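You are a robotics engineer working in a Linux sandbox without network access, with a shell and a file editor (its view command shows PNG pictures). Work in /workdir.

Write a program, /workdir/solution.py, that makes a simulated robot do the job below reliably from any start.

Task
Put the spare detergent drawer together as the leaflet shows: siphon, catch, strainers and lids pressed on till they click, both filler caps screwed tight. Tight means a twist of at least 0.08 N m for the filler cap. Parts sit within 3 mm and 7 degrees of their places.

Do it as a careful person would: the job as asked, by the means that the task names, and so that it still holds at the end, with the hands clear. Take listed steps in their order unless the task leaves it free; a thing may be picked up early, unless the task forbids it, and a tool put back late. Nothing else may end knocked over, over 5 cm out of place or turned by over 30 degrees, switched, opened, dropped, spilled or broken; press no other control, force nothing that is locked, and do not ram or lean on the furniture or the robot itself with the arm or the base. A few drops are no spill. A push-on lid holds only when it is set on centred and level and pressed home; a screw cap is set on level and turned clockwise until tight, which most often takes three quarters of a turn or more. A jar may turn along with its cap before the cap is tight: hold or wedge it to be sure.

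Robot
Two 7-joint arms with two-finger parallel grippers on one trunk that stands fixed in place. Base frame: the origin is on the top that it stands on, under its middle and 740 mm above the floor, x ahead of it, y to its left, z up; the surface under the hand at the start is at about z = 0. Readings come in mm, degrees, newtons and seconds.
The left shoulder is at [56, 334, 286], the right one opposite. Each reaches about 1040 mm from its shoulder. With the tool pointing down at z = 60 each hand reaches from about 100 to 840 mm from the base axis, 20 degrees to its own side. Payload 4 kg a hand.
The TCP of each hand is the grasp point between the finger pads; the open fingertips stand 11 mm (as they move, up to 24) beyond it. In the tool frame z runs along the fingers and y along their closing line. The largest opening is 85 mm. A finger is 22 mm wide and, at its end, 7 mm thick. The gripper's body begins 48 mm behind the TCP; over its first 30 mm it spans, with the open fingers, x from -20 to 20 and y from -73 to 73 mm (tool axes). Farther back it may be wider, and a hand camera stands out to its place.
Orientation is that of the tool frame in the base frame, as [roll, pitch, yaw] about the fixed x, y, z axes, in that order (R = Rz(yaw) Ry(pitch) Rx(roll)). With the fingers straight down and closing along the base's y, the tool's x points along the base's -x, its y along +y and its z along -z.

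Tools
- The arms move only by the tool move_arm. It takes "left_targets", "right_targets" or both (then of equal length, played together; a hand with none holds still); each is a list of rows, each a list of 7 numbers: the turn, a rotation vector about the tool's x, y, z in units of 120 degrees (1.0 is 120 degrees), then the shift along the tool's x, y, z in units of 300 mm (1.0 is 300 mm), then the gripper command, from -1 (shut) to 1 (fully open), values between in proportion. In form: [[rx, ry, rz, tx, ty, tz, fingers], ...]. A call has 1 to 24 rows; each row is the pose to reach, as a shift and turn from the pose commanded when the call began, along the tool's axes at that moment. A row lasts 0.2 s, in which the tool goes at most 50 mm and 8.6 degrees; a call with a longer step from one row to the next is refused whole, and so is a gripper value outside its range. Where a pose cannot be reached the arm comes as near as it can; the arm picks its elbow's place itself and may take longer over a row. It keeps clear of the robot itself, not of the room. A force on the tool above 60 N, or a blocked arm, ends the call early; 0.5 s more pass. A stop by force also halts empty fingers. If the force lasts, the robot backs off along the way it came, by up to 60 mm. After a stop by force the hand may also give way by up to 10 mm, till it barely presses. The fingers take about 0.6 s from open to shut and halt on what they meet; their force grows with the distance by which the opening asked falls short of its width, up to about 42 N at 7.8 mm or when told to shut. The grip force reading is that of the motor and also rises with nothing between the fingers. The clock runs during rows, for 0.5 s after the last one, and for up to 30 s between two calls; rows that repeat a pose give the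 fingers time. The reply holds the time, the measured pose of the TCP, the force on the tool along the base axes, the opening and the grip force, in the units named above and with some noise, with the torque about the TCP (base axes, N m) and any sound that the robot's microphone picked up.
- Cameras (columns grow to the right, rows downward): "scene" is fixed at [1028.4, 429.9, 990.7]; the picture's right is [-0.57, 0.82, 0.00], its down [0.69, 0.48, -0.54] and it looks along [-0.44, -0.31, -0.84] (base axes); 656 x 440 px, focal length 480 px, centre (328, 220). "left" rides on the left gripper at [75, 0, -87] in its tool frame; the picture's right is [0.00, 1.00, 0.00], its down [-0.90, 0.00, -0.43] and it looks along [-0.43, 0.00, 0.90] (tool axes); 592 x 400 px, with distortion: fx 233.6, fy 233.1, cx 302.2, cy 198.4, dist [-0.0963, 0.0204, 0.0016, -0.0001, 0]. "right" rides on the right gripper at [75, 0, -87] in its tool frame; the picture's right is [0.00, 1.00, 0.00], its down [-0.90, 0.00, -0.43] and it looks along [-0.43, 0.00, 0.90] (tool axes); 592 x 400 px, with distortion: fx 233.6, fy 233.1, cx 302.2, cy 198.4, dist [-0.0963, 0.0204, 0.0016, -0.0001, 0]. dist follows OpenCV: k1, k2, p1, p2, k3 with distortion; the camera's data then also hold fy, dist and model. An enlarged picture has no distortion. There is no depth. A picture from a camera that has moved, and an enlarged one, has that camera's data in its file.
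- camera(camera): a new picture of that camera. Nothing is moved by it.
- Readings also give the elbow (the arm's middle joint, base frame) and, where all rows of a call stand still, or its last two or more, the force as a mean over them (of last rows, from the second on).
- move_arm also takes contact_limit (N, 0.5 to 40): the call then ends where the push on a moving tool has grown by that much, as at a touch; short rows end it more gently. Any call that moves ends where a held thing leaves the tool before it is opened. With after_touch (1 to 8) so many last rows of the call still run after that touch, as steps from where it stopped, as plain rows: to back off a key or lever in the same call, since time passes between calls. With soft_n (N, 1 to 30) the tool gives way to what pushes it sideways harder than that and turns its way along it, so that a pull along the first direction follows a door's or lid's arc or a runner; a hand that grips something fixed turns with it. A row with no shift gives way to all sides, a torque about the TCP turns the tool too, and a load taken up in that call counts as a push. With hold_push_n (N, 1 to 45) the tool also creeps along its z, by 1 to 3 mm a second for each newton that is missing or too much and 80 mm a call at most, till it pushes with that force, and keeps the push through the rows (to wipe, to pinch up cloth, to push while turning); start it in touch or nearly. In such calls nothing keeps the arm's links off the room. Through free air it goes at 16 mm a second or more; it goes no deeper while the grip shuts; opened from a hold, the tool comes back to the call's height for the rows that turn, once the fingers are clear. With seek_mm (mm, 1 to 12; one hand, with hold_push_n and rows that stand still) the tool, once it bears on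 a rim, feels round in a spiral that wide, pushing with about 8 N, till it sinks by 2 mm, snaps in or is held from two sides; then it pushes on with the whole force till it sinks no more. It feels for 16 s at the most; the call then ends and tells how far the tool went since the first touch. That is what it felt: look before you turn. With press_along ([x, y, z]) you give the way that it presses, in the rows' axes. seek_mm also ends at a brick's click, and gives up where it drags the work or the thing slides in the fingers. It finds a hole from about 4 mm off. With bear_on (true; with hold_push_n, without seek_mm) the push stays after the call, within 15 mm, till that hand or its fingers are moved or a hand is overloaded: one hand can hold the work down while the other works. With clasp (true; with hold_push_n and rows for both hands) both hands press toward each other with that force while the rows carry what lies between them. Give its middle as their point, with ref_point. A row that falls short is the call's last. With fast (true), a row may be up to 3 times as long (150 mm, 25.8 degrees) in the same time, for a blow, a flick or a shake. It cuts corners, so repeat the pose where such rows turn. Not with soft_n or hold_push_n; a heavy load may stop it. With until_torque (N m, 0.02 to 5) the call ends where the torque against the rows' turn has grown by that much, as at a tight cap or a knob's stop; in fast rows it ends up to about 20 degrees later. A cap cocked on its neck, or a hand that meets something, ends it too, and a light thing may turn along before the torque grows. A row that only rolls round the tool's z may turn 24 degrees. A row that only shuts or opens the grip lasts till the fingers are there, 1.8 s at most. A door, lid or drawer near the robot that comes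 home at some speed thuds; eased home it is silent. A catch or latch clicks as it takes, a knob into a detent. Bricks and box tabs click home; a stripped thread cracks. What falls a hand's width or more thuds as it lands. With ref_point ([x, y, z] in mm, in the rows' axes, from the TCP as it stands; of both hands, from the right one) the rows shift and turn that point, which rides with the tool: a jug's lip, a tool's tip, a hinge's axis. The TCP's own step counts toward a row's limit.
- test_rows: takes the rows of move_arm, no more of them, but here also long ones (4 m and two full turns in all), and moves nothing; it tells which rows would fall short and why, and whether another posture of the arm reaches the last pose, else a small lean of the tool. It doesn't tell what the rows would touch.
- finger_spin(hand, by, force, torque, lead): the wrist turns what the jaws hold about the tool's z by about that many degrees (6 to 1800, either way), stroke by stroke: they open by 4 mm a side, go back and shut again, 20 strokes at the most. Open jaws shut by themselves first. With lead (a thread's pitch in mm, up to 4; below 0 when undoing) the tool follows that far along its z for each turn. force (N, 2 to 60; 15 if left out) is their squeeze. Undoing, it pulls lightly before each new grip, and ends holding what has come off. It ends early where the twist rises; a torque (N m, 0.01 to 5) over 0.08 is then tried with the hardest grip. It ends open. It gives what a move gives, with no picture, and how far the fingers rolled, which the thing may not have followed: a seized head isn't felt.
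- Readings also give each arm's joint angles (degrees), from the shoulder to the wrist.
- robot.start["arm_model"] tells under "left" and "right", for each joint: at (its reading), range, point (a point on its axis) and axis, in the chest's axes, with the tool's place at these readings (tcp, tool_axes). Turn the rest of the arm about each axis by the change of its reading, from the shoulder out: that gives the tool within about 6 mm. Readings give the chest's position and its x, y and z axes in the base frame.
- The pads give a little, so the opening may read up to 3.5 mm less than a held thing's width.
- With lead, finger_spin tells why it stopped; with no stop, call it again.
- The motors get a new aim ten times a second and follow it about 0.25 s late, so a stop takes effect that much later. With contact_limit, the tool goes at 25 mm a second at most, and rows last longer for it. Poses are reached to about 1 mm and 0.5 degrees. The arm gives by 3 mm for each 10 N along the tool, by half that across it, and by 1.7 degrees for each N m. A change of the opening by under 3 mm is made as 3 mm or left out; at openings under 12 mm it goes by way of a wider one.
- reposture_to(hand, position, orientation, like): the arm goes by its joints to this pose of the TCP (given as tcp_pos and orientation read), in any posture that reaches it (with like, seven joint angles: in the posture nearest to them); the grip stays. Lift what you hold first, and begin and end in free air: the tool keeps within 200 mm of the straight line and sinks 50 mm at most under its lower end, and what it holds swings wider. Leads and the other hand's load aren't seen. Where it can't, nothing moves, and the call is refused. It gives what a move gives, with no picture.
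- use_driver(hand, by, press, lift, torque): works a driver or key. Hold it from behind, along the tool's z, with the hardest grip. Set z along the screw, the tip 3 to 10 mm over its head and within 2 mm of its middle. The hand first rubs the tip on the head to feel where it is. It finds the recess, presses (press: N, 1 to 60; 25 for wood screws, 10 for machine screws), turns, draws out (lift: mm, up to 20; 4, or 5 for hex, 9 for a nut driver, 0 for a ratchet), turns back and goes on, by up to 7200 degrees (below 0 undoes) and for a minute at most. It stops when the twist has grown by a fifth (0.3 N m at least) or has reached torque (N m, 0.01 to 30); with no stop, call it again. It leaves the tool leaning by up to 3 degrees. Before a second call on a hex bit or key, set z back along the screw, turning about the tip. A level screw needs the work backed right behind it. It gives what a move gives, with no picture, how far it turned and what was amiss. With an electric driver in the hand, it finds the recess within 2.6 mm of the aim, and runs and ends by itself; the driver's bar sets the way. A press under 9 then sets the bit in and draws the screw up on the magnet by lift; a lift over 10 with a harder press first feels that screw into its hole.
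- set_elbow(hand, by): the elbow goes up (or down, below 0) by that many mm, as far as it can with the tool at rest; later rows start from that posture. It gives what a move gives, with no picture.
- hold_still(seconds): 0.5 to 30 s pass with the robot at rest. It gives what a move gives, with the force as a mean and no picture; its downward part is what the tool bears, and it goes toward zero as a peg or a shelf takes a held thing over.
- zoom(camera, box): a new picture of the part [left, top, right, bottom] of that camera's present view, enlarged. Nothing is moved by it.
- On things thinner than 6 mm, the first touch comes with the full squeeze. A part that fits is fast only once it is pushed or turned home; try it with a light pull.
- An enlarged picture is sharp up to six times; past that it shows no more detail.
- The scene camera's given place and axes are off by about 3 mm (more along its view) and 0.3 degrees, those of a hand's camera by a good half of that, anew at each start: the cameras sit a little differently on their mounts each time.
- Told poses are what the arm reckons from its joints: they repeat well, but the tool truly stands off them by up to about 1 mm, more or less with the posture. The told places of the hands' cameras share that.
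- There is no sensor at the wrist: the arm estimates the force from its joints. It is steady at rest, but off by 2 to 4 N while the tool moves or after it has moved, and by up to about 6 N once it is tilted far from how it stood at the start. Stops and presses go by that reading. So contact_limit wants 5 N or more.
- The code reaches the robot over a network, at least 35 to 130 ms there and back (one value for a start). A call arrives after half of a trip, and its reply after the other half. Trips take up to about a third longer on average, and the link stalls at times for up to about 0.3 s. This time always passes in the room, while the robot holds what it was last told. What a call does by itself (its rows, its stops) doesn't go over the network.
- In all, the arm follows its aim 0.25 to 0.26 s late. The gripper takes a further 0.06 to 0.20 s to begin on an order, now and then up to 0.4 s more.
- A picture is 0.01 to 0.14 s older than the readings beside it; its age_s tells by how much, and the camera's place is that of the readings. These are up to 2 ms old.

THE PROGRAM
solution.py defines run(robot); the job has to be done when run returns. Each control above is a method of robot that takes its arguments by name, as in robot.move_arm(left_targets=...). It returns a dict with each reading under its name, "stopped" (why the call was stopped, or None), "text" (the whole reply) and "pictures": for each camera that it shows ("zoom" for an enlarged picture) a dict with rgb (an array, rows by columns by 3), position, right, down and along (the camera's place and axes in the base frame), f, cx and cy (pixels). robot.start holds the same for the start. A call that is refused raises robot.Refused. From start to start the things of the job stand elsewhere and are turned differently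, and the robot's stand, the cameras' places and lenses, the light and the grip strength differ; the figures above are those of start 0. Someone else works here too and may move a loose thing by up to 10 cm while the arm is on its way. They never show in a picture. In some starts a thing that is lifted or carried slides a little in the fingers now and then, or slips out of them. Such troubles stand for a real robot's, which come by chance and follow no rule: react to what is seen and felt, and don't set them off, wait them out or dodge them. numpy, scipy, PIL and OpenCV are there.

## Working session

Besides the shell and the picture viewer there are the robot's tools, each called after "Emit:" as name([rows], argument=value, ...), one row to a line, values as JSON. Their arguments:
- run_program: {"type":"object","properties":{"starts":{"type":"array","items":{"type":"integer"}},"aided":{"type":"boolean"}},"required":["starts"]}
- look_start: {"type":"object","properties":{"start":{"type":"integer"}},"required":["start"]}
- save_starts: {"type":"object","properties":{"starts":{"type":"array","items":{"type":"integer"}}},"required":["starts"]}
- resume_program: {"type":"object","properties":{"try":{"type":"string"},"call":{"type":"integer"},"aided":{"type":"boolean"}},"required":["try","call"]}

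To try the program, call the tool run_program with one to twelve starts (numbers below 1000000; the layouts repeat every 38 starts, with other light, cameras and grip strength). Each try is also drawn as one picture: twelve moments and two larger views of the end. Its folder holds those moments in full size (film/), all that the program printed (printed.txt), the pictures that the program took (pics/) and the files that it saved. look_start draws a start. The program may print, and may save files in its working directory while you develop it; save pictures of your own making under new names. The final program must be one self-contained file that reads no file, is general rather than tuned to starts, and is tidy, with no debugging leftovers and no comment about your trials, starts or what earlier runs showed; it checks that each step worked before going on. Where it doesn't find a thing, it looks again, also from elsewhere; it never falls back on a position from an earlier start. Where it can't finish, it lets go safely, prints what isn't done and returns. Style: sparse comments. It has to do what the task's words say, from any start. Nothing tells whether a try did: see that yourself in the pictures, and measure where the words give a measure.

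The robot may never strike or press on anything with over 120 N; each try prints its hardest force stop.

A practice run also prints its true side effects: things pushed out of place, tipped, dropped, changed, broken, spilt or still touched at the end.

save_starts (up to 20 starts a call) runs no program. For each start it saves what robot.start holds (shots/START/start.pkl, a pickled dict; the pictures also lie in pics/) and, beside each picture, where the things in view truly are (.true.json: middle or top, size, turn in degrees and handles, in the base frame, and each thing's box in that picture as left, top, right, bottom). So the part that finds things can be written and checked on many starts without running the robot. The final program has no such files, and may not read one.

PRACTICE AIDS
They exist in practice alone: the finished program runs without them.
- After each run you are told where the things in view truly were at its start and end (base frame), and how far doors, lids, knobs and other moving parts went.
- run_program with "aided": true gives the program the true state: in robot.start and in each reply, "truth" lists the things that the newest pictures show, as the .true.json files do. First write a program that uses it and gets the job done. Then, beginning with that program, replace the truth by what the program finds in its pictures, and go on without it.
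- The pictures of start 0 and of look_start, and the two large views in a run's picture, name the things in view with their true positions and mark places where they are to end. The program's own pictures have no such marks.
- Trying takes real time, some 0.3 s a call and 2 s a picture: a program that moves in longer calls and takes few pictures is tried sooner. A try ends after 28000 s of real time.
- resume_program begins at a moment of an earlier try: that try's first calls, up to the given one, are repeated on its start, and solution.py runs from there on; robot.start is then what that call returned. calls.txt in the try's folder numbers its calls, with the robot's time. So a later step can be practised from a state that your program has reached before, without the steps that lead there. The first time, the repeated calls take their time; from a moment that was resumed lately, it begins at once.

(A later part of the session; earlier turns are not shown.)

```bash
cd /workdir && cat src/a_geometry.py src/b_parts.py
```

```text
import functools
import itertools
import types

import cv2
import numpy as np
from scipy.ndimage import gaussian_filter1d
from scipy.sparse.csgraph import dijkstra
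from scipy.spatial import ConvexHull, Delaunay
from scipy.spatial.transform import Rotation

X, Y, Z = np.eye(3)
CORNERS = np.array(list(itertools.product((-1.0, 1.0), repeat=3)))
PLAY = 4.0  # mm by which each finger opens off a part


# ---------------------------------------------------------------- poses

def unit(v):
    return v / (np.linalg.norm(v, axis=-1, keepdims=True) + 1e-12)


def turn(axis, degrees):
    return Rotation.from_rotvec(np.radians(degrees) * np.asarray(axis, float)).as_matrix()


def pose(R=None, p=(0, 0, 0)):
    T = np.eye(4)
    T[:3, :3] = np.eye(3) if R is None else R
    T[:3, 3] = p
    return T


def inverse(T):
    out = np.zeros_like(T)
    out[..., :3, :3] = np.swapaxes(T[..., :3, :3], -1, -2)
    out[..., :3, 3] = -np.einsum('...ji,...j->...i', T[..., :3, :3], T[..., :3, 3])
    out[..., 3, 3] = 1
    return out


def apply(T, points):
    return np.asarray(points, float) @ T[:3, :3].T + T[:3, 3]


def shifted(T, by):
    out = T.copy()
    out[..., :3, 3] += by
    return out


def twisted(T, twist, about):
    """T shifted by twist[:3] and turned by the rotation vector twist[3:] about a point."""
    R = Rotation.from_rotvec(twist[3:]).as_matrix()
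    return pose(R @ T[:3, :3], R @ (T[:3, 3] - about) + about + twist[:3])


def angle_between(A, B):
    trace = np.einsum('...ij,...ij->...', A[..., :3, :3], B[..., :3, :3])
    return np.degrees(np.arccos(np.clip((trace - 1) / 2, -1, 1)))


def aligned(a, b):
    """The smallest rotation that takes direction a to direction b."""
    axis = np.cross(a, b)
    if np.linalg.norm(axis) < 1e-9:
        axis = np.cross(a, X if abs(a[0]) < 0.9 else Y)
    return turn(unit(axis), np.degrees(np.arccos(np.clip(a @ b, -1, 1))))


# ---------------------------------------------------------------- shapes

class Boxes:
    """Oriented boxes, each swollen by a margin; the poses may carry one leading batch axis."""

    def __init__(self, poses, half, margin=0.0):
        self.poses, self.half = np.array(poses, float), np.array(half, float)
        self.margin = np.broadcast_to(margin, len(self.half))

    def at(self, T, margin=0.0):
        return Boxes(T[..., None, :, :] @ self.poses, self.half, self.margin + margin)

    def __add__(self, other):
        return Boxes(np.concatenate([self.poses, other.poses], -3), np.r_[self.half, other.half],
                     np.r_[self.margin, other.margin])

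    def flat(self):
        count = self.poses.size // (16 * len(self.half))
        return Boxes(self.poses.reshape(-1, 4, 4), np.tile(self.half, (count, 1)), np.tile(self.margin, count))

    def beyond(self, normals):
        """How far each member of the batch reaches along each normal."""
        poses = self.poses.reshape(-1, len(self.half), 4, 4)
        reach = (np.abs(normals @ poses[..., :3, :3]) * self.half[:, None]).sum(-1)
        return (poses[..., :3, 3] @ normals.T + reach + self.margin[:, None]).max(1)

    def gap(self, fixed, enough=20.0):
        """The least gap to some fixed boxes for each member of the batch, by separating axes."""
        poses = self.poses.reshape(-1, len(self.half), 4, 4)
        least = np.full(len(poses), enough)
        bulk = np.linalg.norm(self.half, axis=1) + self.margin + enough
        for back, half, margin in zip(inverse(fixed.poses), fixed.half, fixed.margin):
            t = poses[..., :3, 3] @ back[:3, :3].T + back[:3, 3]
            n, a = np.nonzero((np.maximum(np.abs(t) - half, 0) ** 2).sum(-1) < (bulk + margin) ** 2)
            if not len(n):
                continue
            t, mine = t[n, a], self.half[a]
            edges = np.swapaxes(back[:3, :3] @ poses[n, a, :3, :3], 1, 2)
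            nearest = t - (np.clip((edges @ t[..., None])[..., 0], -mine, mine)[:, None] @ edges)[:, 0]
            axes = np.concatenate([np.broadcast_to(np.eye(3), edges.shape), edges,
                                   unit(np.stack([t - np.clip(t, -half, half), nearest], 1) + 1e-6)]
                                  + [unit(np.cross(edges, axis) + 1e-6) for axis in np.eye(3)], 1)
            apart = np.abs(axes @ t[..., None]) - np.abs(axes @ np.swapaxes(edges, 1, 2)) @ mine[..., None]
            apart = apart[..., 0] - np.abs(axes) @ half
            np.minimum.at(least, n, apart.max(1) - self.margin[a] - margin)
        return least


def balls(centres, radius):
    poses = np.tile(np.eye(4), np.shape(centres)[:-1] + (1, 1))
    poses[..., :3, 3] = centres
    return Boxes(poses, np.zeros((poses.shape[-3], 3)), radius)


class Solid:
    """A convex piece, its edges rounded by the given radius."""

    def __init__(self, points, radius=0.0, axes=np.eye(3)):
        self.points, self.radius = np.asarray(points, float), radius
        hull = ConvexHull(self.points)
        _, first, face = np.unique(np.round(hull.equations, 4) + 0.0, axis=0,
                                   return_index=True, return_inverse=True)
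        face = face.ravel()
        self.planes = hull.equations[first].copy()
        self.planes[:, 3] -= radius
        self.edges = []
        for i, corners in enumerate(hull.simplices):
            for k, j in enumerate(hull.neighbors[i]):
                if face[i] < face[j]:
                    a, b = self.points[np.delete(corners, k)]
                    self.edges.append((a, b, self.planes[face[i], :3], self.planes[face[j], :3]))
        along = self.points @ axes
        self.box = pose(axes, axes @ (along.min(0) + along.max(0)) / 2), np.ptp(along, axis=0) / 2 + radius

    def distance(self, points):
        return (points @ self.planes[:, :3].T + self.planes[:, 3]).max(-1)


def block(x, y, z, radius=0.0):
    spans = [(-s / 2, s / 2) if np.isscalar(s) else sorted(s) for s in (x, y, z)]
    return Solid(list(itertools.product(*[(a + radius, b - radius) for a, b in spans])), radius)


def circle(diameter, z, at=(0, 0), sides=24):
    a = np.arange(sides) * 2 * np.pi / sides
    return np.c_[at[0] + diameter / 2 * np.cos(a), at[1] + diameter / 2 * np.sin(a), np.full(sides, float(z))]


def oblong(x, y, z, at=(0, 0)):
    return np.array([[at[0] + u * x / 2, at[1] + v * y / 2, z] for u, v in ((1, 1), (-1, 1), (-1, -1), (1, -1))])


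def lathe(profile, at=(0, 0)):
    return Solid(np.vstack([circle(d, z, at) for d, z in profile]))


class Shape:
    """Convex solids plus lines drawn on them, with points sampled along all edges."""

    def __init__(self, solids, marks=(), step=3.0):
        self.solids, self.marks = solids, marks
        self.planes = np.vstack([s.planes for s in solids])
        self.first_plane = np.cumsum([0] + [len(s.planes) for s in solids[:-1]])
        self.corners = np.vstack([s.points for s in solids])
        self.low = np.min([s.points.min(0) - s.radius for s in solids], 0)
        self.high = np.max([s.points.max(0) + s.radius for s in solids], 0)
        self.middle = (self.low + self.high) / 2
        self.reach = np.linalg.norm(self.high - self.low) / 2
        self.boxes = Boxes(*zip(*(s.box for s in solids)))
        rows = []

        def sample(a, b, n1, n2, radius, crease, owner):
            length = np.linalg.norm(b - a)
            count = max(1, int(round(length / step)))
            for t in (np.arange(count) + 0.5) / count:
                rows.append(np.r_[a + t * (b - a), (b - a) / length, n1, n2, radius, crease, length / count, owner])

        for index, solid in enumerate(solids):
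            for a, b, n1, n2 in solid.edges:
                sample(a, b, n1, n2, solid.radius, n1 @ n2 < 0.9 and solid.radius < 1.1, index)
        rows = np.array(rows)
        open_edge = np.ones(len(rows), bool)
        for n, other in ((rows[:, 6:9], rows[:, 9:12]), (rows[:, 9:12], rows[:, 6:9])):
            inward = -unit(other - n * (other * n).sum(1, keepdims=True))
            probe = rows[:, :3] + n * (rows[:, 12:13] + 0.1) + 0.2 * inward
            open_edge &= np.min([s.distance(probe) for s in solids], 0) > 0
        rows = list(rows[open_edge])
        for loop, normal in marks:
            for a, b in zip(loop, np.roll(loop, -1, 0)):
                n = unit((a + b) / 2 - loop.mean(0)) if normal is None else np.asarray(normal, float)
                sample(a, b, n, n, 0.0, True, -1)
        rows = np.array(rows)
        self.at, self.along, self.n1, self.n2 = rows[:, :3], rows[:, 3:6], rows[:, 6:9], rows[:, 9:12]
        self.radius, self.crease, self.length = rows[:, 12], rows[:, 13] > 0, rows[:, 14]
        self.foreign = rows[:, 15:16] != np.arange(len(solids))

    @classmethod
    def joined(cls, pieces):
        """One shape made of several, each with its offset."""
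        return cls([Solid(solid.points + at, solid.radius) for shape, at in pieces for solid in shape.solids],
                   [(loop + at, normal) for shape, at in pieces for loop, normal in shape.marks])

    def hides(self, eye, points, counted=True, slack=0.3):
        """Which points (shape frame) lie behind the shape as seen from eye."""
        near = self.planes[:, :3] @ eye + self.planes[:, 3] + slack
        far = points @ self.planes[:, :3].T + self.planes[:, 3] + slack
        cut = near / np.where(np.abs(near - far) < 1e-9, 1e-9, near - far)
        enter = np.where(near > 0, np.where(far < 0, cut, 2.0), 0.0)
        leave = np.where((near <= 0) & (far > 0), cut, 1.0)
        crossed = np.maximum.reduceat(enter, self.first_plane, 1) < np.minimum.reduceat(leave, self.first_plane, 1)
        return (crossed & counted).any(1)

    def edges_from(self, eye):
        """The edge points seen from eye: place, direction, outward normal, length, on the outline or not."""
        ray = unit(eye - self.at)
        f1, f2 = (self.n1 * ray).sum(1) > 0, (self.n2 * ray).sum(1) > 0
        rim = f1 != f2
        across = np.cross(self.along, ray)
        keep = (rim | (self.crease & f1 & f2)) & (np.linalg.norm(across, axis=1) > 0.2)
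        out = unit(across) * np.where((across * (self.n1 + self.n2)).sum(1) < 0, -1, 1)[:, None]
        at = self.at + np.where(rim[:, None], out, unit(self.n1 + self.n2)) * self.radius[:, None]
        keep[keep] = ~self.hides(eye, at[keep], self.foreign[keep])
        length = self.length * np.linalg.norm(across, axis=1)
        return at[keep], self.along[keep], out[keep], length[keep], rim[keep]


# ---------------------------------------------------------------- the gripper and the things (mm)

def fingertip(opening):
    """How far the fingertips stand beyond the TCP."""
    return np.sqrt(57.5 ** 2 - (opening / 2 - 5.7) ** 2) - 33


def pad_spans(opening, play=0.0):
    tip = fingertip(opening)
    return [(22, (s * opening / 2, s * (opening / 2 + play + thick)), (tip - 38, tip - short))
            for s in (1, -1) for thick, short in ((7, 0), (13.5, 6.5))]


@functools.cache
def finger_shape(opening):
    """What the gripper hides from a camera."""
    tip, y = fingertip(opening), opening / 2
    outline = [(y, tip - 36), (y + 15, tip - 36), (y + 35, tip - 44), (min(y, 8), -58), (73, -70), (73, -97), (8, -97)]
    links = [Solid([(x, s * y, z) for x in (-19, 19) for y, z in outline]) for s in (1, -1)]
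    return Shape([block(*span) for span in pad_spans(opening)] + links + [block(46, 70, (-100, -47))], step=20)


@functools.cache
def limb_shape(length):
    return Shape([lathe([(60, -45), (104, -15), (104, length + 15), (60, length + 45)])], step=200)


@functools.cache
def gripper_boxes(opening, play=PLAY):
    """The room that the gripper needs while it opens from a hold, with a safety margin."""
    tip, wide = fingertip(opening), opening + 2 * play
    spans = pad_spans(opening, play) + [
        (31, wide + 30, (tip - 44, tip - 36)), (36, wide + 66, (tip - 56, tip - 43)),
        (40, min(146, wide + 90), (tip - 72, tip - 56)), (40, 146, (-97, tip - 72)), (76, 84, (-185, -78)),
        ((37, 99), 30, (-125, -81)), ((-57, -30), 36, (-119, -80)), ((33, 80), 92, (-162, -141))]
    return Boxes(*zip(*(block(*span).box for span in spans)), [0.8] * 4 + [1.5, 2, 3, 4, 3, 5, 4, 5])


def pad_shape(opening):
    """The two finger pads, to find the camera's place by."""
    tip, bend = fingertip(opening), np.radians(np.linspace(0, 90, 5))
    outline = np.r_[np.c_[6.2 + 4.7 * np.cos(bend), tip - 4.7 + 4.7 * np.sin(bend)], [[10.9, tip - 37.2]]]
    pads = [Solid([(u * x, s * (opening / 2 + y), z) for x, z in outline for u in (1, -1) for y in (0, 6.6)])
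            for s in (1, -1)]
    seams = [(np.array([(10.9, s * (opening / 2 + 1.5), tip - z) for z in (4.7, 37.2)]), X) for s in (1, -1)]
    return Shape(pads, seams, 1)


def holds(shape, zone, across, up, floors, places=(0,), cost=0.0, steepest=60, spins=(0,)):
    """Grasps that close across a zone, leaning from the up direction, the pads' lowest corner on a floor."""
    low, high = np.array([(-s / 2, s / 2) if np.isscalar(s) else s for s in zone], float).T
    side, middle, width = np.cross(up, across), (low + high) / 2, (high - low) @ np.abs(across)
    grid = np.array(list(itertools.product(*(np.arange(a, b + 0.1) if not n else [(a + b) / 2]
                                             for a, b, n in zip(low, high, across)))))
    offsets = np.array([0, -2, 2, -4, 4, -6, 6, -8, 8, -10, 10])
    for place, floor, angle, way in itertools.product(places, floors, range(-steepest, steepest + 1, 15), (1, -1)):
        ahead = turn(across, angle) @ -up
        R = np.c_[np.cross(way * across, ahead), way * across, ahead]
        tips = middle + (place + offsets[:, None]) * side + (floor + 11 * abs(ahead @ side) - middle @ up) * up
        tools = np.array([pose(R, tip - fingertip(width) * ahead) for tip in tips])
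        costs = np.where(gripper_boxes(width + 2).at(tools).gap(shape.boxes) > 0, 0.04 * np.abs(offsets), np.inf)
        for k, tip in enumerate(tips):
            pad = (grid - tip) @ R
            pad = pad[(np.abs(pad[:, 0]) < 9.6) & (pad[:, 2] < -1) & (pad[:, 2] > -36)]
            span = np.linalg.norm(np.ptp(pad, axis=0)) if len(pad) else 0
            costs[k] += 30 / span if span > 5 else np.inf
        if np.isfinite(costs.min()):
            for spin_ in spins:
                yield pose(turn(Z, spin_)) @ tools[costs.argmin()], width, cost + costs.min() + 0.02 * abs(place)


def chroma(rgb):
    logs = np.log(np.asarray(rgb, np.float32) + 6)
    return logs[..., 0] - logs[..., 1], logs[..., 2] - logs[..., 1]


def hue(angle, full, width):
    """How much pixels, balanced so that the table is grey 100, look like a colour (0 to 1)."""
    c, s = np.float32(np.cos(np.radians(angle))), np.float32(np.sin(np.radians(angle)))

    def likeness(rgb):
        a, b = chroma(rgb)
        along, aside = a * c + b * s, b * c - a * s
        return np.clip(along / full, 0, 1) * np.exp(-(aside / (0.04 + width * np.abs(along))) ** 2)
    return likeness


def pale(bright, warm):
    """Likewise for things that are brighter and warmer than the table but have no colour."""
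    def likeness(rgb):
        a, b = chroma(rgb)
        level = np.log(np.asarray(rgb, np.float32).mean(-1) / 100 + 0.01)
        return np.maximum(np.minimum(bright * level + warm * (a - b), 2.5 - np.hypot(a, b) / 0.1), -0.5)
    return likeness


blue, pink, orange, tan = hue(146, 0.45, 0.25), hue(10, 0.3, 0.3), hue(-54, 0.65, 0.3), hue(-64, 0.4, 0.2)
green, pale_green = hue(217, 0.45, 0.2), hue(236, 0.18, 0.25)
white, cream = pale(0.8, 1.5), pale(0.15, 5)


class Grasps:
    """Tool poses in a thing's frame, with their widths and costs."""

    def __init__(self, rows):
        self.poses, self.widths, self.costs = (np.array(column) for column in zip(*rows))


class Kind:
    """A sort of thing: shape, colour, symmetry about z, ways to lie (the usual one first) and grasps."""

    def __init__(self, shape, tint, turns=1, downs=(-Z,), zones=(), coloured=None):
        self.shape, self.tint, self.turns, self.coloured = shape, tint, turns, coloured or shape
        self.symmetries = np.array([pose(turn(Z, 360 * k / turns)) for k in range(turns)])
        self.rests = [pose(aligned(unit(np.array(down, float)), -Z)) for down in downs]
        for rest in self.rests:
            rest[:2, 3] = -apply(rest, shape.middle)[:2]
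            rest[2, 3] = max(solid.radius - apply(rest, solid.points)[:, 2].min() for solid in shape.solids)
        self.zones = zones

    def grasps(self):
        return Grasps(row for zone in self.zones for row in holds(self.shape, *zone))


def peg(x, y, top, tip, at=(0, 0)):
    return Solid(np.vstack([oblong(x, y, top, at), oblong(x, y, tip + 2, at), oblong(x - 2.4, y, tip, at)]))


def tray_kind():
    solids = [block(170, 200, (0, 3.8)), block((29, 83), (44.5, 47.5), (1, 45)), block(24, (80, 99), (1, 45)),
              lathe([(10, 1), (10, 36.5), (7, 38)], (56.25, 72.25))]
    marks = [(oblong(12.8, 8.8, 45, (0, 89)), Z)]
    for s in (1, -1):
        solids += [block((85 * s, 82 * s), 200, (0, 45)), block(170, (100 * s, 97 * s), (0, 45)),
                   block((27.5 * s, 30.5 * s), 198, (1, 45)), block((46 * s, 64 * s), (-116, -99), (0, 40))]
        solids += [block((23.6 * s, 29 * s), y, (1, 43)) for y in ((-15.4, -12.6), (-7.4, -4.6))]
        marks.append((oblong(9.1, 9.1, 40, (55 * s, -108.1)), Z))
    return Kind(Shape(solids, marks), cream, zones=[
        ((40, (-100, -97), (5, 45)), Y, Z, (22,), (0,), 2, 30),
        *((((x - 1.5, x + 1.5), (-80, 30), (5, 45)), X, Z, (22,), (-50, 50), 0, 30) for x in (29, -29))])


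def flap_kind():
    shape = Shape([block(38, 22, (0, 4), 1), block(54, 4, (0.5, 40), 0.5), block(24, 12, (40, 64), 1.5)], step=2)
    faces, sides = (22, 12, (41, 63)), (24, 10, (41, 63))
    return Kind(shape, blue, 2, (-Z, (0, -12, 1)), [(faces, Y, Z, (44,)), (sides, X, Z, (44,), (0,), 0.3),
                                                    (sides, X, Y, (-4.5,), (0,), 0.5)])


def catch_kind():
    shape = Shape([block(26, 18, (0, 16), 3), peg(12, 8, 1, -16)], step=1.5)
    long_way, short_way, stem = (26, 12, (3, 13)), (20, 18, (3, 13)), (12, 8, (-15, -3))
    return Kind(shape, orange, 2, (-Y, -X, Z, (0, -3, -1), (-7, 0, -3)), [
        (long_way, X, Z, (1.8,)), (short_way, Y, Z, (1.8,), (0,), 0.3),
        (long_way, X, Y, (-7.5,)), ((8, 8, (-16, 16)), Z, Y, (-7.5,), (0,), 2),
        (short_way, Y, X, (-9,)), (long_way, X, -Z, (-14,)),
        (stem, X, Y, (-7.5,), (4.5,), 0.5, 30), (stem, Y, X, (-9,), (-4.5,), 1, 0), (stem, X, -Z, (3,), (0,), 0, 0)])


def tube_kind(diameter, length, tint, bands=()):
    profile = [(diameter, 0), (diameter, length - 2), (diameter - 4, length)]
    marks = [(circle(diameter, z), None) for z in bands] + [(circle(diameter / 2 - 0.7, 0), -Z)]
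    ends = Shape([lathe([profile[0], (diameter, bands[0])]), lathe([(diameter, bands[1])] + profile[1:])]) if bands else None
    line, table = (diameter, 0, (0, length - 2)), 1.5 - diameter / 2
    return Kind(Shape([lathe(profile)], marks, 1.5), tint, 24, (-Y, -Z, Z), [
        (line, X, Z, (length - 17, length - 23), (0,), 0, 30), (line, X, -Z, (-17,), (0,), 0, 30),
        (line, X, Y, (table,), (8 - length / 2, 0, length / 2 - 9)),
        ((12, 12, (0, length)), Z, Y, (table,), (0,), 2)], ends)


def tank_kind(length, tint):
    solids = [block(48, length - 2, (0, 3)), lathe([(8, 2), (8, 15.5), (6, 16.5)])]
    for s in (1, -1):
        solids += [block((25 * s, 22 * s), length - 2, (0, 60), 1.2),
                   block(48, (s * length / 2, s * (length / 2 - 3)), (0, 60), 1.2)]
    sides, places = (50, 110, (0, 60)), (0, -length / 5, length / 5)
    return Kind(Shape(solids), tint, 2, (-Z, -X, Z), [
        (sides, X, Z, (44,), places, 0, 45), (sides, X, -Z, (-18,), places, 0, 30),
        (((22, 25), 110, (0, 60)), Z, X, (8,), places, 1, 30)])


def lid_kind(length, tint):
    plug = np.vstack([oblong(43, length - 7, 7), oblong(43, length - 7, 2), oblong(39, length - 7, 0)])
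    top = np.vstack([oblong(48.4 - a, length - 1.6 - b, z) for a, b in ((0, 6), (2, 2), (6, 0)) for z in (7.3, 9.7)])
    shape = Shape([Solid(top, 0.8), Solid(plug), lathe([(24, 8), (24, 21.3), (22, 22.5)])], [(circle(18, 22.5), Z)])
    neck, plate, places = (0, 24, (11, 21)), (50, 130, (7, 10)), (0, -45, 45)
    return Kind(shape, tint, 2, (-Z, Z, (-6, 0, 7)), [
        (neck, Y, Z, (12,), (0,), 0, 45), (neck, Y, Z, (12,), (0,), 0.7, 45, (45, 90, 135)),
        (plate, X, Z, (1.5,), places, 3), (plate, X, -Z, (-15,), places, 1, 30)])


def cap_kind():
    shape = Shape([lathe([(34.6, 0), (34.6, 14.4), (31.7, 16)])], [(circle(25.5, 0), -Z)], 2)
    line = (35, 0, (0, 14))
    return Kind(shape, white, 24, (-Z, Z, -Y), [(line, X, Z, (1.8,)), (line, X, -Z, (-14.2,)), (line, X, Y, (-9,))])


def front_kind():
    solids = [block(180, (-12, 0), (0, 74), 2), block(112, (-26, -9), (0, 12), 2)]
    for x in (55, -55):
        solids += [block((x - 8, x + 8), (-2, 14), (39, 46), 0.8), peg(8, 8, 41, 18.3, (x, 9.3))]
    edges = (120, (-10, -2), (0, 74))
    return Kind(Shape(solids), pale_green, 1, (-Z, (0, -62, 14), Y), [
        ((130, (-12, 0), (20, 72)), Y, Z, (48,), (0, -30, 30)),
        (edges, Z, Y, (-11,), (0, -28, 28), 2, 30), (edges, Z, -Y, (-4,), (0, -28, 28), 2, 30)])


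def leaflet_kind():
    lean = turn(X, 63.1)
    panel = Solid(block(420, 297, 2).points @ lean.T + (0, -29.3, 133), axes=lean)
    prop = Solid([(x, y, z) for x in (-205, 205) for y, z in ((-94, 0), (96, 0), (-26, 130))], axes=lean)
    return Kind(Shape([panel, prop], step=8), cream, coloured=Shape([panel], step=8))


def block_kind():
    return Kind(Shape([block(40, 40, (0, 18))], step=2), tan, 4)


class Thing:
    """A thing in the room. Its pose is kept relative to what bears it: a hand, another thing or the table.

    A part goes entry mm deep into its seat on its parent, and finds the way in from play mm aside.
    """

    def __init__(self, name, kind, parent=None, seat=(0, 0, 0), entry=0.0, play=(0, 0), joint='loose'):
        self.name, self.kind, self.shape = name, kind, kind.shape
        self.parent, self.seat, self.entry, self.play, self.joint = parent, pose(p=seat), entry, play, joint
        self.base = self.local = self.gripped = self.sure = self.last_seen = None
        self.fast, self.trust, self.mishaps = False, 0.0, 0

    @property
    def T(self):
        return self.local if self.base is None else self.base.T @ self.local

    @property
    def known(self):
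        return self.local is not None

    @property
    def middle(self):
        return apply(self.T, self.shape.middle)

    @property
    def home(self):
        return self.parent.T @ self.seat

    @property
    def place(self):
        """Where the thing belongs in the finished drawer."""
        return self.T if self.parent is None else self.parent.place @ self.seat

    @property
    def offset(self):
        """Where the part's foot is, seen from its seat."""
        return (inverse(self.home) @ self.T)[:3, 3]

    def put(self, T, base=None):
        self.base, self.local = base, T if base is None else inverse(base.T) @ T

    def forget(self):
        self.last_seen = self.middle if self.known else self.last_seen
        self.base = self.local = None
        self.fast, self.trust = False, 0.0


def the_things():
    """The leaflet, the tray, the wooden block and the parts in the leaflet's order."""
    tray, strainer, cap = Thing('tray', tray_kind()), tube_kind(18, 48, white, (8, 34)), cap_kind()
    sides = (('detergent', 192, blue, (-56.25, 0, 3.8)), ('softener', 140, pink, (56.25, -26.25, 3.8)))
    tanks = [Thing(f'{name} tank', tank_kind(length, tint), tray, seat, 41.2, (0.7, 0.7))
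             for name, length, tint, seat in sides]
    lids = [Thing(f'{name} lid', lid_kind(length, tint), tank, (0, 0, 53.5), 6.5, (1.2, 0.5), 'click')
            for (name, length, tint, _), tank in zip(sides, tanks)]
    return Thing('leaflet', leaflet_kind()), tray, Thing('block', block_kind()), [
        Thing('powder flap', flap_kind(), tray, (0, -10, 3.8), 41.2, (0.5, 0.6)),
        Thing('release catch', catch_kind(), tray, (0, 89, 45), 16, (0.9, 0.45), 'click'),
        Thing('siphon cap', tube_kind(22, 60, green), tray, (56.25, 72.25, 6.2), 31.8, (1.2, 1.2), 'click'),
        *tanks,
        *(Thing(f'strainer of the {tank.name}', strainer, tank, (0, 0, 4.4), 12.1, (1.0, 1.0), 'click') for tank in tanks),
        *lids,
        *(Thing(f'filler cap of the {lid.name}', cap, lid, (0, 0, 12.6), 9.9, (0.9, 0.9), 'screw') for lid in lids),
        Thing('drawer front', front_kind(), tray, (0, -117.4, 1), 20.7, (1.0, 0.55))]
```

```bash
cd /workdir && cat src/c_vision.py src/d_arm.py src/e_hand.py
```

```text
# ---------------------------------------------------------------- pictures and edge fitting

class View:
    """An undistorted picture with its camera's pose."""

    def __init__(self, picture, mount=np.eye(4), blockers=(), balance=(1, 1, 1)):
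        axes = np.array([picture['right'], picture['down'], picture['along']], float).T
        self.told = pose(Rotation.from_matrix(axes).as_matrix(), picture['position'])
        self.T = self.told @ mount
        self.f, self.centre = picture['f'], np.array([picture['cx'], picture['cy']]) - 0.5
        self.rgb = np.asarray(picture['rgb'], np.float32) * np.float32(balance)
        self.size = np.array(self.rgb.shape[1::-1])
        self.blockers = list(blockers)
        self.blurs = {}

    @property
    def eye(self):
        return self.T[:3, 3]

    def project(self, points):
        q = (points - self.eye) @ self.T[:3, :3]
        depth = np.maximum(q[..., 2], 1e-3)
        return self.centre + self.f * q[..., :2] / depth[..., None], depth

    def rays(self, pixels):
        q = (np.asarray(pixels, float) - self.centre) / self.f
        return unit(np.concatenate([q, np.ones(q.shape[:-1] + (1,))], -1) @ self.T[:3, :3].T)

    def on_level(self, pixels, z):
        rays = self.rays(pixels)
        return self.eye + rays * ((z - self.eye[2]) / np.minimum(rays[..., 2], -1e-3))[..., None]

    def inside(self, pixels, border=2):
        return ((pixels > border) & (pixels < self.size - 1 - border)).all(-1)

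    def sees(self, points, others=()):
        seen = self.inside(self.project(points)[0])
        for shape, T in self.blockers + list(others):
            back = inverse(T)
            eye, local = apply(back, self.eye), apply(back, points)
            ray = local - eye
            t = np.clip(ray @ (shape.middle - eye) / (ray * ray).sum(1), 0, 1)
            near = seen & (np.linalg.norm(eye + t[:, None] * ray - shape.middle, axis=1) < shape.reach)
            if near.any():
                seen[near] = ~shape.hides(eye, local[near])
        return seen

    def colours(self, pixels, blur=0.8):
        blur = round(blur * 2) / 2 or 0.5
        if blur not in self.blurs:
            self.blurs[blur] = cv2.GaussianBlur(self.rgb, (0, 0), blur)
        flat = np.asarray(pixels, np.float32).reshape(len(pixels), -1, 2)
        found = cv2.remap(self.blurs[blur], flat, None, cv2.INTER_LINEAR, borderMode=cv2.BORDER_REPLICATE)
        return found.reshape(np.shape(pixels)[:-1] + (3,))


def edge_peaks(view, pixels, normals, reach, tint, outline):
    """Along each normal: the offsets (px) and strengths of the four clearest edges."""
    step = max(0.75, reach / 24)
    count = int(np.ceil(reach / step)) + 4
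    offsets = np.arange(-count, count + 1) * step
    lines = pixels[:, None] + normals[:, None] * offsets[:, None]
    aside = normals[:, None, ::-1] * (1, -1) * max(1.5, step)
    profile = sum(view.colours(lines + k * aside, max(1.0, 0.6 * step)) for k in (-1, 0, 1)) / 3
    inner, outer = profile[:, :-4], profile[:, 4:]
    change = gaussian_filter1d(profile, 0.8, axis=1, order=1)[:, 2:-2] * 4
    grey = change.mean(-1)
    slope = np.sqrt(grey ** 2 + 3 * ((change - grey[..., None]) ** 2).sum(-1))
    contrast = slope / ((inner + outer).mean(-1) / 2 + 25)
    left, mid, right = slope[:, :-2], slope[:, 1:-1], slope[:, 2:]
    where = offsets[3:-3] + step * np.clip(0.5 * (left - right) / np.minimum(left - 2 * mid + right, -1e-6), -1, 1)
    contrast = contrast[:, 1:-1]
    strength = ((mid > left) & (mid >= right)) * contrast ** 2 / (contrast ** 2 + 0.045 ** 2)
    strength *= np.clip(contrast / (0.3 * contrast.max(1, keepdims=True) + 1e-6), 0.3, 1)
    if tint is not None:
        fall = np.clip(0.5 + (tint(inner) - tint(outer))[:, 1:-1] * 3, 0, 1)
        strength *= np.where(outline[:, None], 0.3 + 0.7 * fall, 0.65)
    best = np.argsort(-strength, axis=1)[:, :4]
    return np.take_along_axis(where, best, 1), np.take_along_axis(strength, best, 1)


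class Edges:
    """A shape's visible edge points in some views, with the picture edges found near them (mm)."""

    def __init__(self, shape, T, views, reach, tint=None, others=(), most=260):
        parts = []
        about = apply(T, shape.middle)
        for index, view in enumerate(views):
            at, along, out, length, rim = shape.edges_from(apply(inverse(T), view.eye))
            at, along, out = apply(T, at), along @ T[:3, :3].T, out @ T[:3, :3].T
            keep = np.flatnonzero(view.sees(at, others) & (at[:, 2] > -3))
            if len(keep) < 4:
                continue
            thin = max(1.0, len(keep) / most)
            keep = keep[(np.arange(int(len(keep) / thin)) * thin).astype(int)]
            at, along, out, length, rim = at[keep], along[keep], out[keep], length[keep] * thin, rim[keep]
            pixels, depth = view.project(at)
            normal = unit(view.project(at + 0.1 * along)[0] - pixels)[:, ::-1] * (1, -1)
            moved = (view.project(at + 0.1 * out)[0] - pixels) * 10
            scale = (normal * moved).sum(1)
            normal, scale = normal * np.sign(scale)[:, None], np.abs(scale)
            pixel = 1 / np.median(scale)
            offsets, strength = edge_peaks(view, pixels, normal, max(4.0, reach / pixel), tint, rim)
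            parts.append((at, out, length, offsets / scale[:, None], strength,
                          np.full(len(at), pixel), np.full(len(at), index)))
        self.count = sum(len(p[0]) for p in parts)
        if self.count:
            self.at, self.out, self.length, self.offsets, self.strength, self.pixel, self.view = (
                np.concatenate(c) for c in zip(*parts))
            self.gain = np.c_[self.out, np.cross(self.at - about, self.out)]
            self.weight = self.length / self.length.sum()

    def support(self, moves, width):
        """How well each row of moves (mm along the normals) puts the points on picture edges."""
        miss = (self.offsets.astype(np.float32) - moves[..., None].astype(np.float32)) / width[:, None].astype(np.float32)
        return (self.strength.astype(np.float32) / (1 + miss * miss) ** 2).max(-1) @ self.weight

    def matches(self, moves, width):
        miss = self.offsets - moves[:, None]
        worth = self.strength / (1 + (miss / width[:, None]) ** 2) ** 2
        best = worth.argmax(1)[:, None]
        return np.take_along_axis(miss, best, 1)[:, 0], np.take_along_axis(worth, best, 1)[:, 0]


class Fit:
    def __init__(self, T, score=0.0, seen=0.0, covariance=None):
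        self.T, self.score, self.seen, self.covariance = T, score, seen, covariance
        self.worth = 0.0


def spread(shift=(0, 0, 0), swing=(0, 0, 0), axes=np.eye(3)):
    """Standard deviations (mm, degrees) along and about some axes, as columns of twists."""
    columns = np.zeros((6, 6))
    columns[:3, :3] = axes * np.broadcast_to(shift, 3)
    columns[3:, 3:] = axes * np.radians(np.broadcast_to(swing, 3))
    return columns[:, np.abs(columns).sum(0) > 0]


def fit(shape, start, views, prior, tint=None, others=(), wobble=0.0, search=True):
    """Move a shape from its start pose, within the prior, until its edges lie on those of the views.

    Each view may stand off its reckoned place by about wobble mm.
    """
    about = apply(start, shape.middle)
    size = prior.shape[1]
    lever = np.r_[1, 1, 1, [0.8 * shape.reach] * 3]
    reach = 2.5 * np.sqrt(((prior * lever[:, None]) ** 2).sum(1)).max() + 2 * wobble
    x = np.zeros(size + (3 * len(views) if wobble else 0))
    random = np.random.default_rng(1)
    fine = 0
    for stage in range(8):
        edges = Edges(shape, twisted(start, prior @ x[:size], about), views, reach, tint, others)
        if edges.count < 8:
            return Fit(start)
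        gain = edges.gain @ prior
        floor = np.maximum(1.3 * edges.pixel, 0.3)
        if search and reach > 4 * np.median(floor) + 2 * wobble:
            mean, cloud = np.zeros(size), random.normal(size=(150 * size, size))
            cloud *= min(1.3, 0.5 * reach / (np.abs(gain).sum(1).mean() / 2 + 1e-6))
            for shrink in (4, 6, 9):
                tries = np.vstack([np.zeros(size), mean, mean + cloud])
                worth = edges.support(tries @ gain.T, np.maximum(floor + wobble, reach / shrink))
                worth -= 0.002 * ((tries + x[:size]) ** 2).sum(1)
                elite = tries[np.argsort(-worth)[:4 * size]]
                mean = elite[0]
                cloud = random.normal(size=(100 * size, len(elite))) @ (elite - elite.mean(0)) / np.sqrt(len(elite))
        else:
            mean = np.zeros(size)
        if wobble:
            mine = edges.view[:, None] == np.arange(len(views))
            gain = np.c_[gain, (mine[:, :, None] * edges.out[:, None] * wobble).reshape(edges.count, -1)]
        step = np.r_[mean, x[size:]]
        base = np.r_[x[:size], np.zeros(len(x) - size)]
        noise = np.maximum(0.6 * edges.pixel, 0.1)
        for shrink in (4, 5, 6, 8, 10, 12):
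            miss, worth = edges.matches(gain @ step, np.maximum(floor, reach / shrink))
            weight = worth * edges.weight * 16 * np.sqrt(len(views)) / noise ** 2
            information = (gain.T * weight) @ gain + np.eye(len(x))
            step += np.linalg.solve(information, gain.T @ (weight * miss) - base - step)
        x = base + step
        least = 4 * np.median(floor) + 2 * wobble
        fine += reach <= least
        if fine == 2:
            break
        reach = max(reach / 2.5, 0.99 * least)
    score = edges.matches(gain @ step, 1.5 * floor)[1] @ edges.weight
    covariance = prior @ np.linalg.inv(information)[:size, :size] @ prior.T
    return Fit(twisted(start, prior @ x[:size], about), score, edges.length.sum() / len(views), covariance)


# ---------------------------------------------------------------- arm kinematics

def spin(axis, radians):
    return Rotation.from_rotvec(np.asarray(radians)[..., None] * axis).as_matrix()


def wrap(degrees):
    return (degrees + 180) % 360 - 180


class Arm:
    """Batch kinematics of one arm, from the model that the robot gives."""

    def __init__(self, model, chest):
        points, axes = apply(chest, model['point']), unit(np.array(model['axis']) @ chest[:3, :3].T)
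        tool = chest @ pose(Rotation.from_matrix(np.array(model['tool_axes']).T).as_matrix(), model['tcp'])
        for j, reading in enumerate(model['at']):
            undo = twisted(np.eye(4), np.r_[0, 0, 0, -np.radians(reading) * axes[j]], points[j])
            points[j + 1:], axes[j + 1:] = apply(undo, points[j + 1:]), axes[j + 1:] @ undo[:3, :3].T
            tool = undo @ tool
        self.points, self.axes, self.tool = points, axes, tool
        self.limits = np.array(model['range'], float)
        self.shoulder = np.r_[points[0, :2], points[1, 2]]
        self.upper, self.fore, self.hand = np.diff([points[1, 2], points[3, 2], points[5, 2], tool[2, 3]])
        self.sense = np.sign(axes.sum(1))

    def forward(self, q):
        """Joint points, joint axes and tool poses for rows of joint angles."""
        q = np.radians(np.atleast_2d(q))
        R, p = np.tile(np.eye(3), (len(q), 1, 1)), np.zeros((len(q), 3))
        points, axes = [], []
        for j in range(7):
            points.append(R @ self.points[j] + p)
            axes.append(R @ self.axes[j])
            R = R @ spin(self.axes[j], q[:, j])
            p = points[-1] - R @ self.points[j]
        T = np.tile(np.eye(4), (len(q), 1, 1))
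        T[:, :3, :3], T[:, :3, 3] = R @ self.tool[:3, :3], R @ self.tool[:3, 3] + p
        return np.stack(points, 1), np.stack(axes, 1), T

    def follow(self, q, T, rounds=4):
        """Joint angles near q that reach the poses T, and whether they do."""
        q = np.array(np.atleast_2d(q), float)
        for k in range(rounds + 1):
            points, axes, now = self.forward(q)
            swing = Rotation.from_matrix(T[..., :3, :3] @ np.swapaxes(now[:, :3, :3], 1, 2)).as_rotvec()
            error = np.c_[(T[..., :3, 3] - now[:, :3, 3]) / 400, swing]
            if k < rounds:
                J = np.concatenate([np.cross(axes, now[:, None, :3, 3] - points) / 400, axes], 2)
                pull = np.linalg.solve(np.swapaxes(J, 1, 2) @ J + 1e-4 * np.eye(6), error[..., None])
                q += np.clip(np.degrees((J @ pull)[..., 0]), -20, 20)
        return q, np.abs(error).max(1) < 0.003

    def postures(self, T, swivel):
        """Elbow-up joint angles for tool poses, the elbow swung aside by swivel degrees."""
        reach = T[:, :3, 3] - self.hand * T[:, :3, 2] - self.shoulder
        d = np.clip(np.linalg.norm(reach, axis=1), self.upper - self.fore + 1, self.upper + self.fore - 1)
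        u = unit(reach)
        up = unit(Z - u * u[:, 2:])
        swivel = np.radians(swivel)[:, None]
        side = np.cos(swivel) * up + np.sin(swivel) * np.cross(u, up)
        lift = np.arccos((self.upper ** 2 + d * d - self.fore ** 2) / (2 * self.upper * d))[:, None]
        bend = np.arccos((d * d - self.upper ** 2 - self.fore ** 2) / (2 * self.upper * self.fore))
        z, x = np.cos(lift) * u + np.sin(lift) * side, np.sin(lift) * u - np.cos(lift) * side
        upper = np.stack([x, np.cross(z, x), z], 2)
        wrist = np.swapaxes(upper @ spin(Y, bend), 1, 2) @ T[:, :3, :3] @ self.tool[:3, :3].T

        def euler(R):
            return np.c_[np.arctan2(R[:, 1, 2], R[:, 0, 2]), np.arccos(np.clip(R[:, 2, 2], -1, 1)),
                         np.arctan2(R[:, 2, 1], -R[:, 2, 0])]

        return wrap(np.degrees(np.c_[euler(upper), bend, euler(wrist)]) * self.sense)

    def links(self, q):
        """Balls round the arm's links, and the tool poses."""
        points, _, T = self.forward(q)
        shoulder, elbow, wrist = points[:, 1], points[:, 3], points[:, 5]
        centres = ([shoulder + t * (elbow - shoulder) for t in np.linspace(0.35, 1, 6)]
                   + [elbow + t * (wrist - elbow) for t in np.linspace(1 / 6, 1, 6)]
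                   + [wrist + d * T[:, :3, 2] for d in (45, 90)])
        return balls(np.stack(centres, 1), [62] * 6 + [54] * 6 + [48] * 2), T

    def room(self, q):
        """Degrees left to the nearest joint limit."""
        return np.minimum(q - self.limits[:, 0], self.limits[:, 1] - q).min(-1)


# ---------------------------------------------------------------- one hand of the robot

CAMERA = pose(np.c_[Y, turn(Y, -25.5) @ -X, turn(Y, -25.5) @ Z], (75, 0, -87))


class Trouble(Exception):
    """A step did not go as planned."""


class Hand:
    def __init__(self, robot, name):
        start = robot.start
        self.robot, self.name, self.other = robot, name, None
        self.arm = Arm(start['arm_model'][name], pose(np.array(start['chest axes']).T, start['chest position']))
        self.lens = start['pictures'][name]
        self.mount, self.balance = np.eye(4), np.ones(3)
        self.load, self.held_width = None, 0.0
        self.fingers, self.clicks, self.calibrated = 1.0, 0, False
        self.read(start)
        self.aim = self.T

    def read(self, reply):
        angles, position, self.q, self.force, self.moment = (
            np.array(reply[f'{self.name}_{key}'], float)
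            for key in ('orientation', 'tcp_pos', 'joint angles', 'force', 'moment'))
        self.opening = float(reply[f'{self.name}_opening'])
        self.T = pose(Rotation.from_euler('xyz', angles, degrees=True).as_matrix(), position)

    def call(self, tool, aim=None, **arguments):
        """Run a tool of the robot and keep track of the pose that it is commanded to."""
        try:
            reply = getattr(self.robot, tool)(**arguments)
        except self.robot.Refused as refusal:
            raise Trouble(f'{tool} was refused: {refusal}')
        self.read(reply)
        self.other.read(reply)
        self.clicks += any(word in str(reply.get('heard')) for word in ('snap', 'click'))
        self.aim = aim if aim is not None and not reply['stopped'] and self.is_at(aim, 1.5) else self.T
        return reply

    def is_at(self, T, slack):
        return np.linalg.norm(T[:3, 3] - self.T[:3, 3]) < slack and angle_between(T, self.T) < slack

    def rows(self, T, step=40.0, stay=0):
        change = inverse(self.aim) @ T
        swing = Rotation.from_matrix(change[:3, :3]).as_rotvec(degrees=True)
        count = int(max(np.linalg.norm(change[:3, 3]) / step, np.linalg.norm(swing) / 7)) + 1
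        shares = np.minimum(np.arange(1, min(count + stay, 24) + 1) / min(count, 24), 1)
        return [[*map(float, share * np.r_[swing / 120, change[:3, 3] / 300]), self.fingers] for share in shares]

    def feel(self, T, step=40.0, stay=0, **options):
        """A straight move that may end early."""
        return self.call('move_arm', T, **{f'{self.name}_targets': self.rows(T, step, stay)}, **options)

    def move(self, T, step=40.0, **options):
        self.expect(self.feel(T, step, **options), T)

    def push(self, force, rows=8, roll=0.0):
        """Press straight down with a force, perhaps rolling clockwise; the hand then still presses."""
        targets = self.rows(self.aim @ pose(turn(Z, roll)), stay=rows - 1)
        return self.call('move_arm', **{f'{self.name}_targets': targets},
                         hold_push_n=force, press_along=(-self.T[2, :3]).tolist())

    def expect(self, reply, T):
        if reply['stopped'] or not self.is_at(T, 4):
            raise Trouble(f'the {self.name} hand did not arrive: {reply["stopped"] or "out of reach"}')

    def set_fingers(self, opening):
        self.fingers = float(np.clip(opening / 42.5 - 1, -1, 1))

    def grip(self, opening):
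        self.set_fingers(opening)
        return self.feel(self.aim)

    def swing(self, goal):
        """Go to a posture on a straight line in joint space, in pieces that keep the tool near its chord."""
        shares = np.linspace(0, 1, 9)[:, None]
        path = self.q + shares * (goal - self.q)
        tools = self.arm.forward(path)[2]
        places = tools[:, :3, 3]
        bow = np.linalg.norm(places - places[0] - shares * (places[-1] - places[0]), axis=1).max()
        if bow > 150 or places[:, 2].min() < places[[0, -1], 2].min() - 30:
            self.swing(path[4])
            return self.swing(goal)
        angles = Rotation.from_matrix(tools[-1, :3, :3]).as_euler('xyz', degrees=True)
        self.expect(self.call('reposture_to', tools[-1], hand=self.name, position=places[-1].tolist(),
                              orientation=angles.tolist(), like=goal.tolist()), tools[-1])

    def boxes(self):
        """The gripper and its load, in the tool frame."""
        gripper = gripper_boxes(int(min(max(self.opening, 0), 85)))
        return gripper + self.load.shape.boxes.at(self.load.local, 2) if self.load else gripper

    def body(self, q):
        links, T = self.arm.links(q)
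        return links + self.boxes().at(T)

    def blockers(self, q=None):
        """The shapes and poses of what the arm hides from a camera."""
        points, _, tools = self.arm.forward(self.q if q is None else q)
        T = self.T if q is None else tools[0]
        joints = [points[0, 1] * (1, 1, 0), *points[0, [1, 3, 5]], apply(T, -160 * Z)]
        limbs = [(limb_shape(round(np.linalg.norm(b - a), -1)), pose(aligned(Z, unit(b - a)), a))
                 for a, b in zip(joints, joints[1:])]
        return [(finger_shape(int(np.clip(self.opening, 0, 85))), T)] + limbs

    def look(self, points=None):
        """A picture from the hand's camera, enlarged round some points or whole."""
        size = np.array(self.lens['rgb'].shape[1::-1], float)
        low, high = np.zeros(2), size
        if points is not None:
            local = apply(inverse(self.T @ CAMERA @ self.mount), points)
            flat = np.clip(local[:, :2] / np.maximum(local[:, 2:], 1), -1.4, 1.4)
            r2 = (flat ** 2).sum(1, keepdims=True)
            bent = flat * (1 + self.lens['dist'][0] * r2 + self.lens['dist'][1] * r2 ** 2)
            pixels = np.clip(bent * self.lens['f'] + (self.lens['cx'], self.lens['cy']), 0, size)
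            half = size / 2 * max((np.ptp(pixels, axis=0) / size).max(), 1 / 6)
            middle = np.clip((pixels.min(0) + pixels.max(0)) / 2, half, size - half)
            low, high = middle - half, middle + half
        picture = self.robot.zoom(camera=self.name, box=np.r_[low, high].round(1).tolist())['pictures']['zoom']
        view = View(picture, self.mount, balance=self.balance)
        self.T = view.told @ inverse(CAMERA)
        view.blockers = self.blockers() + self.other.blockers()
        return view
```

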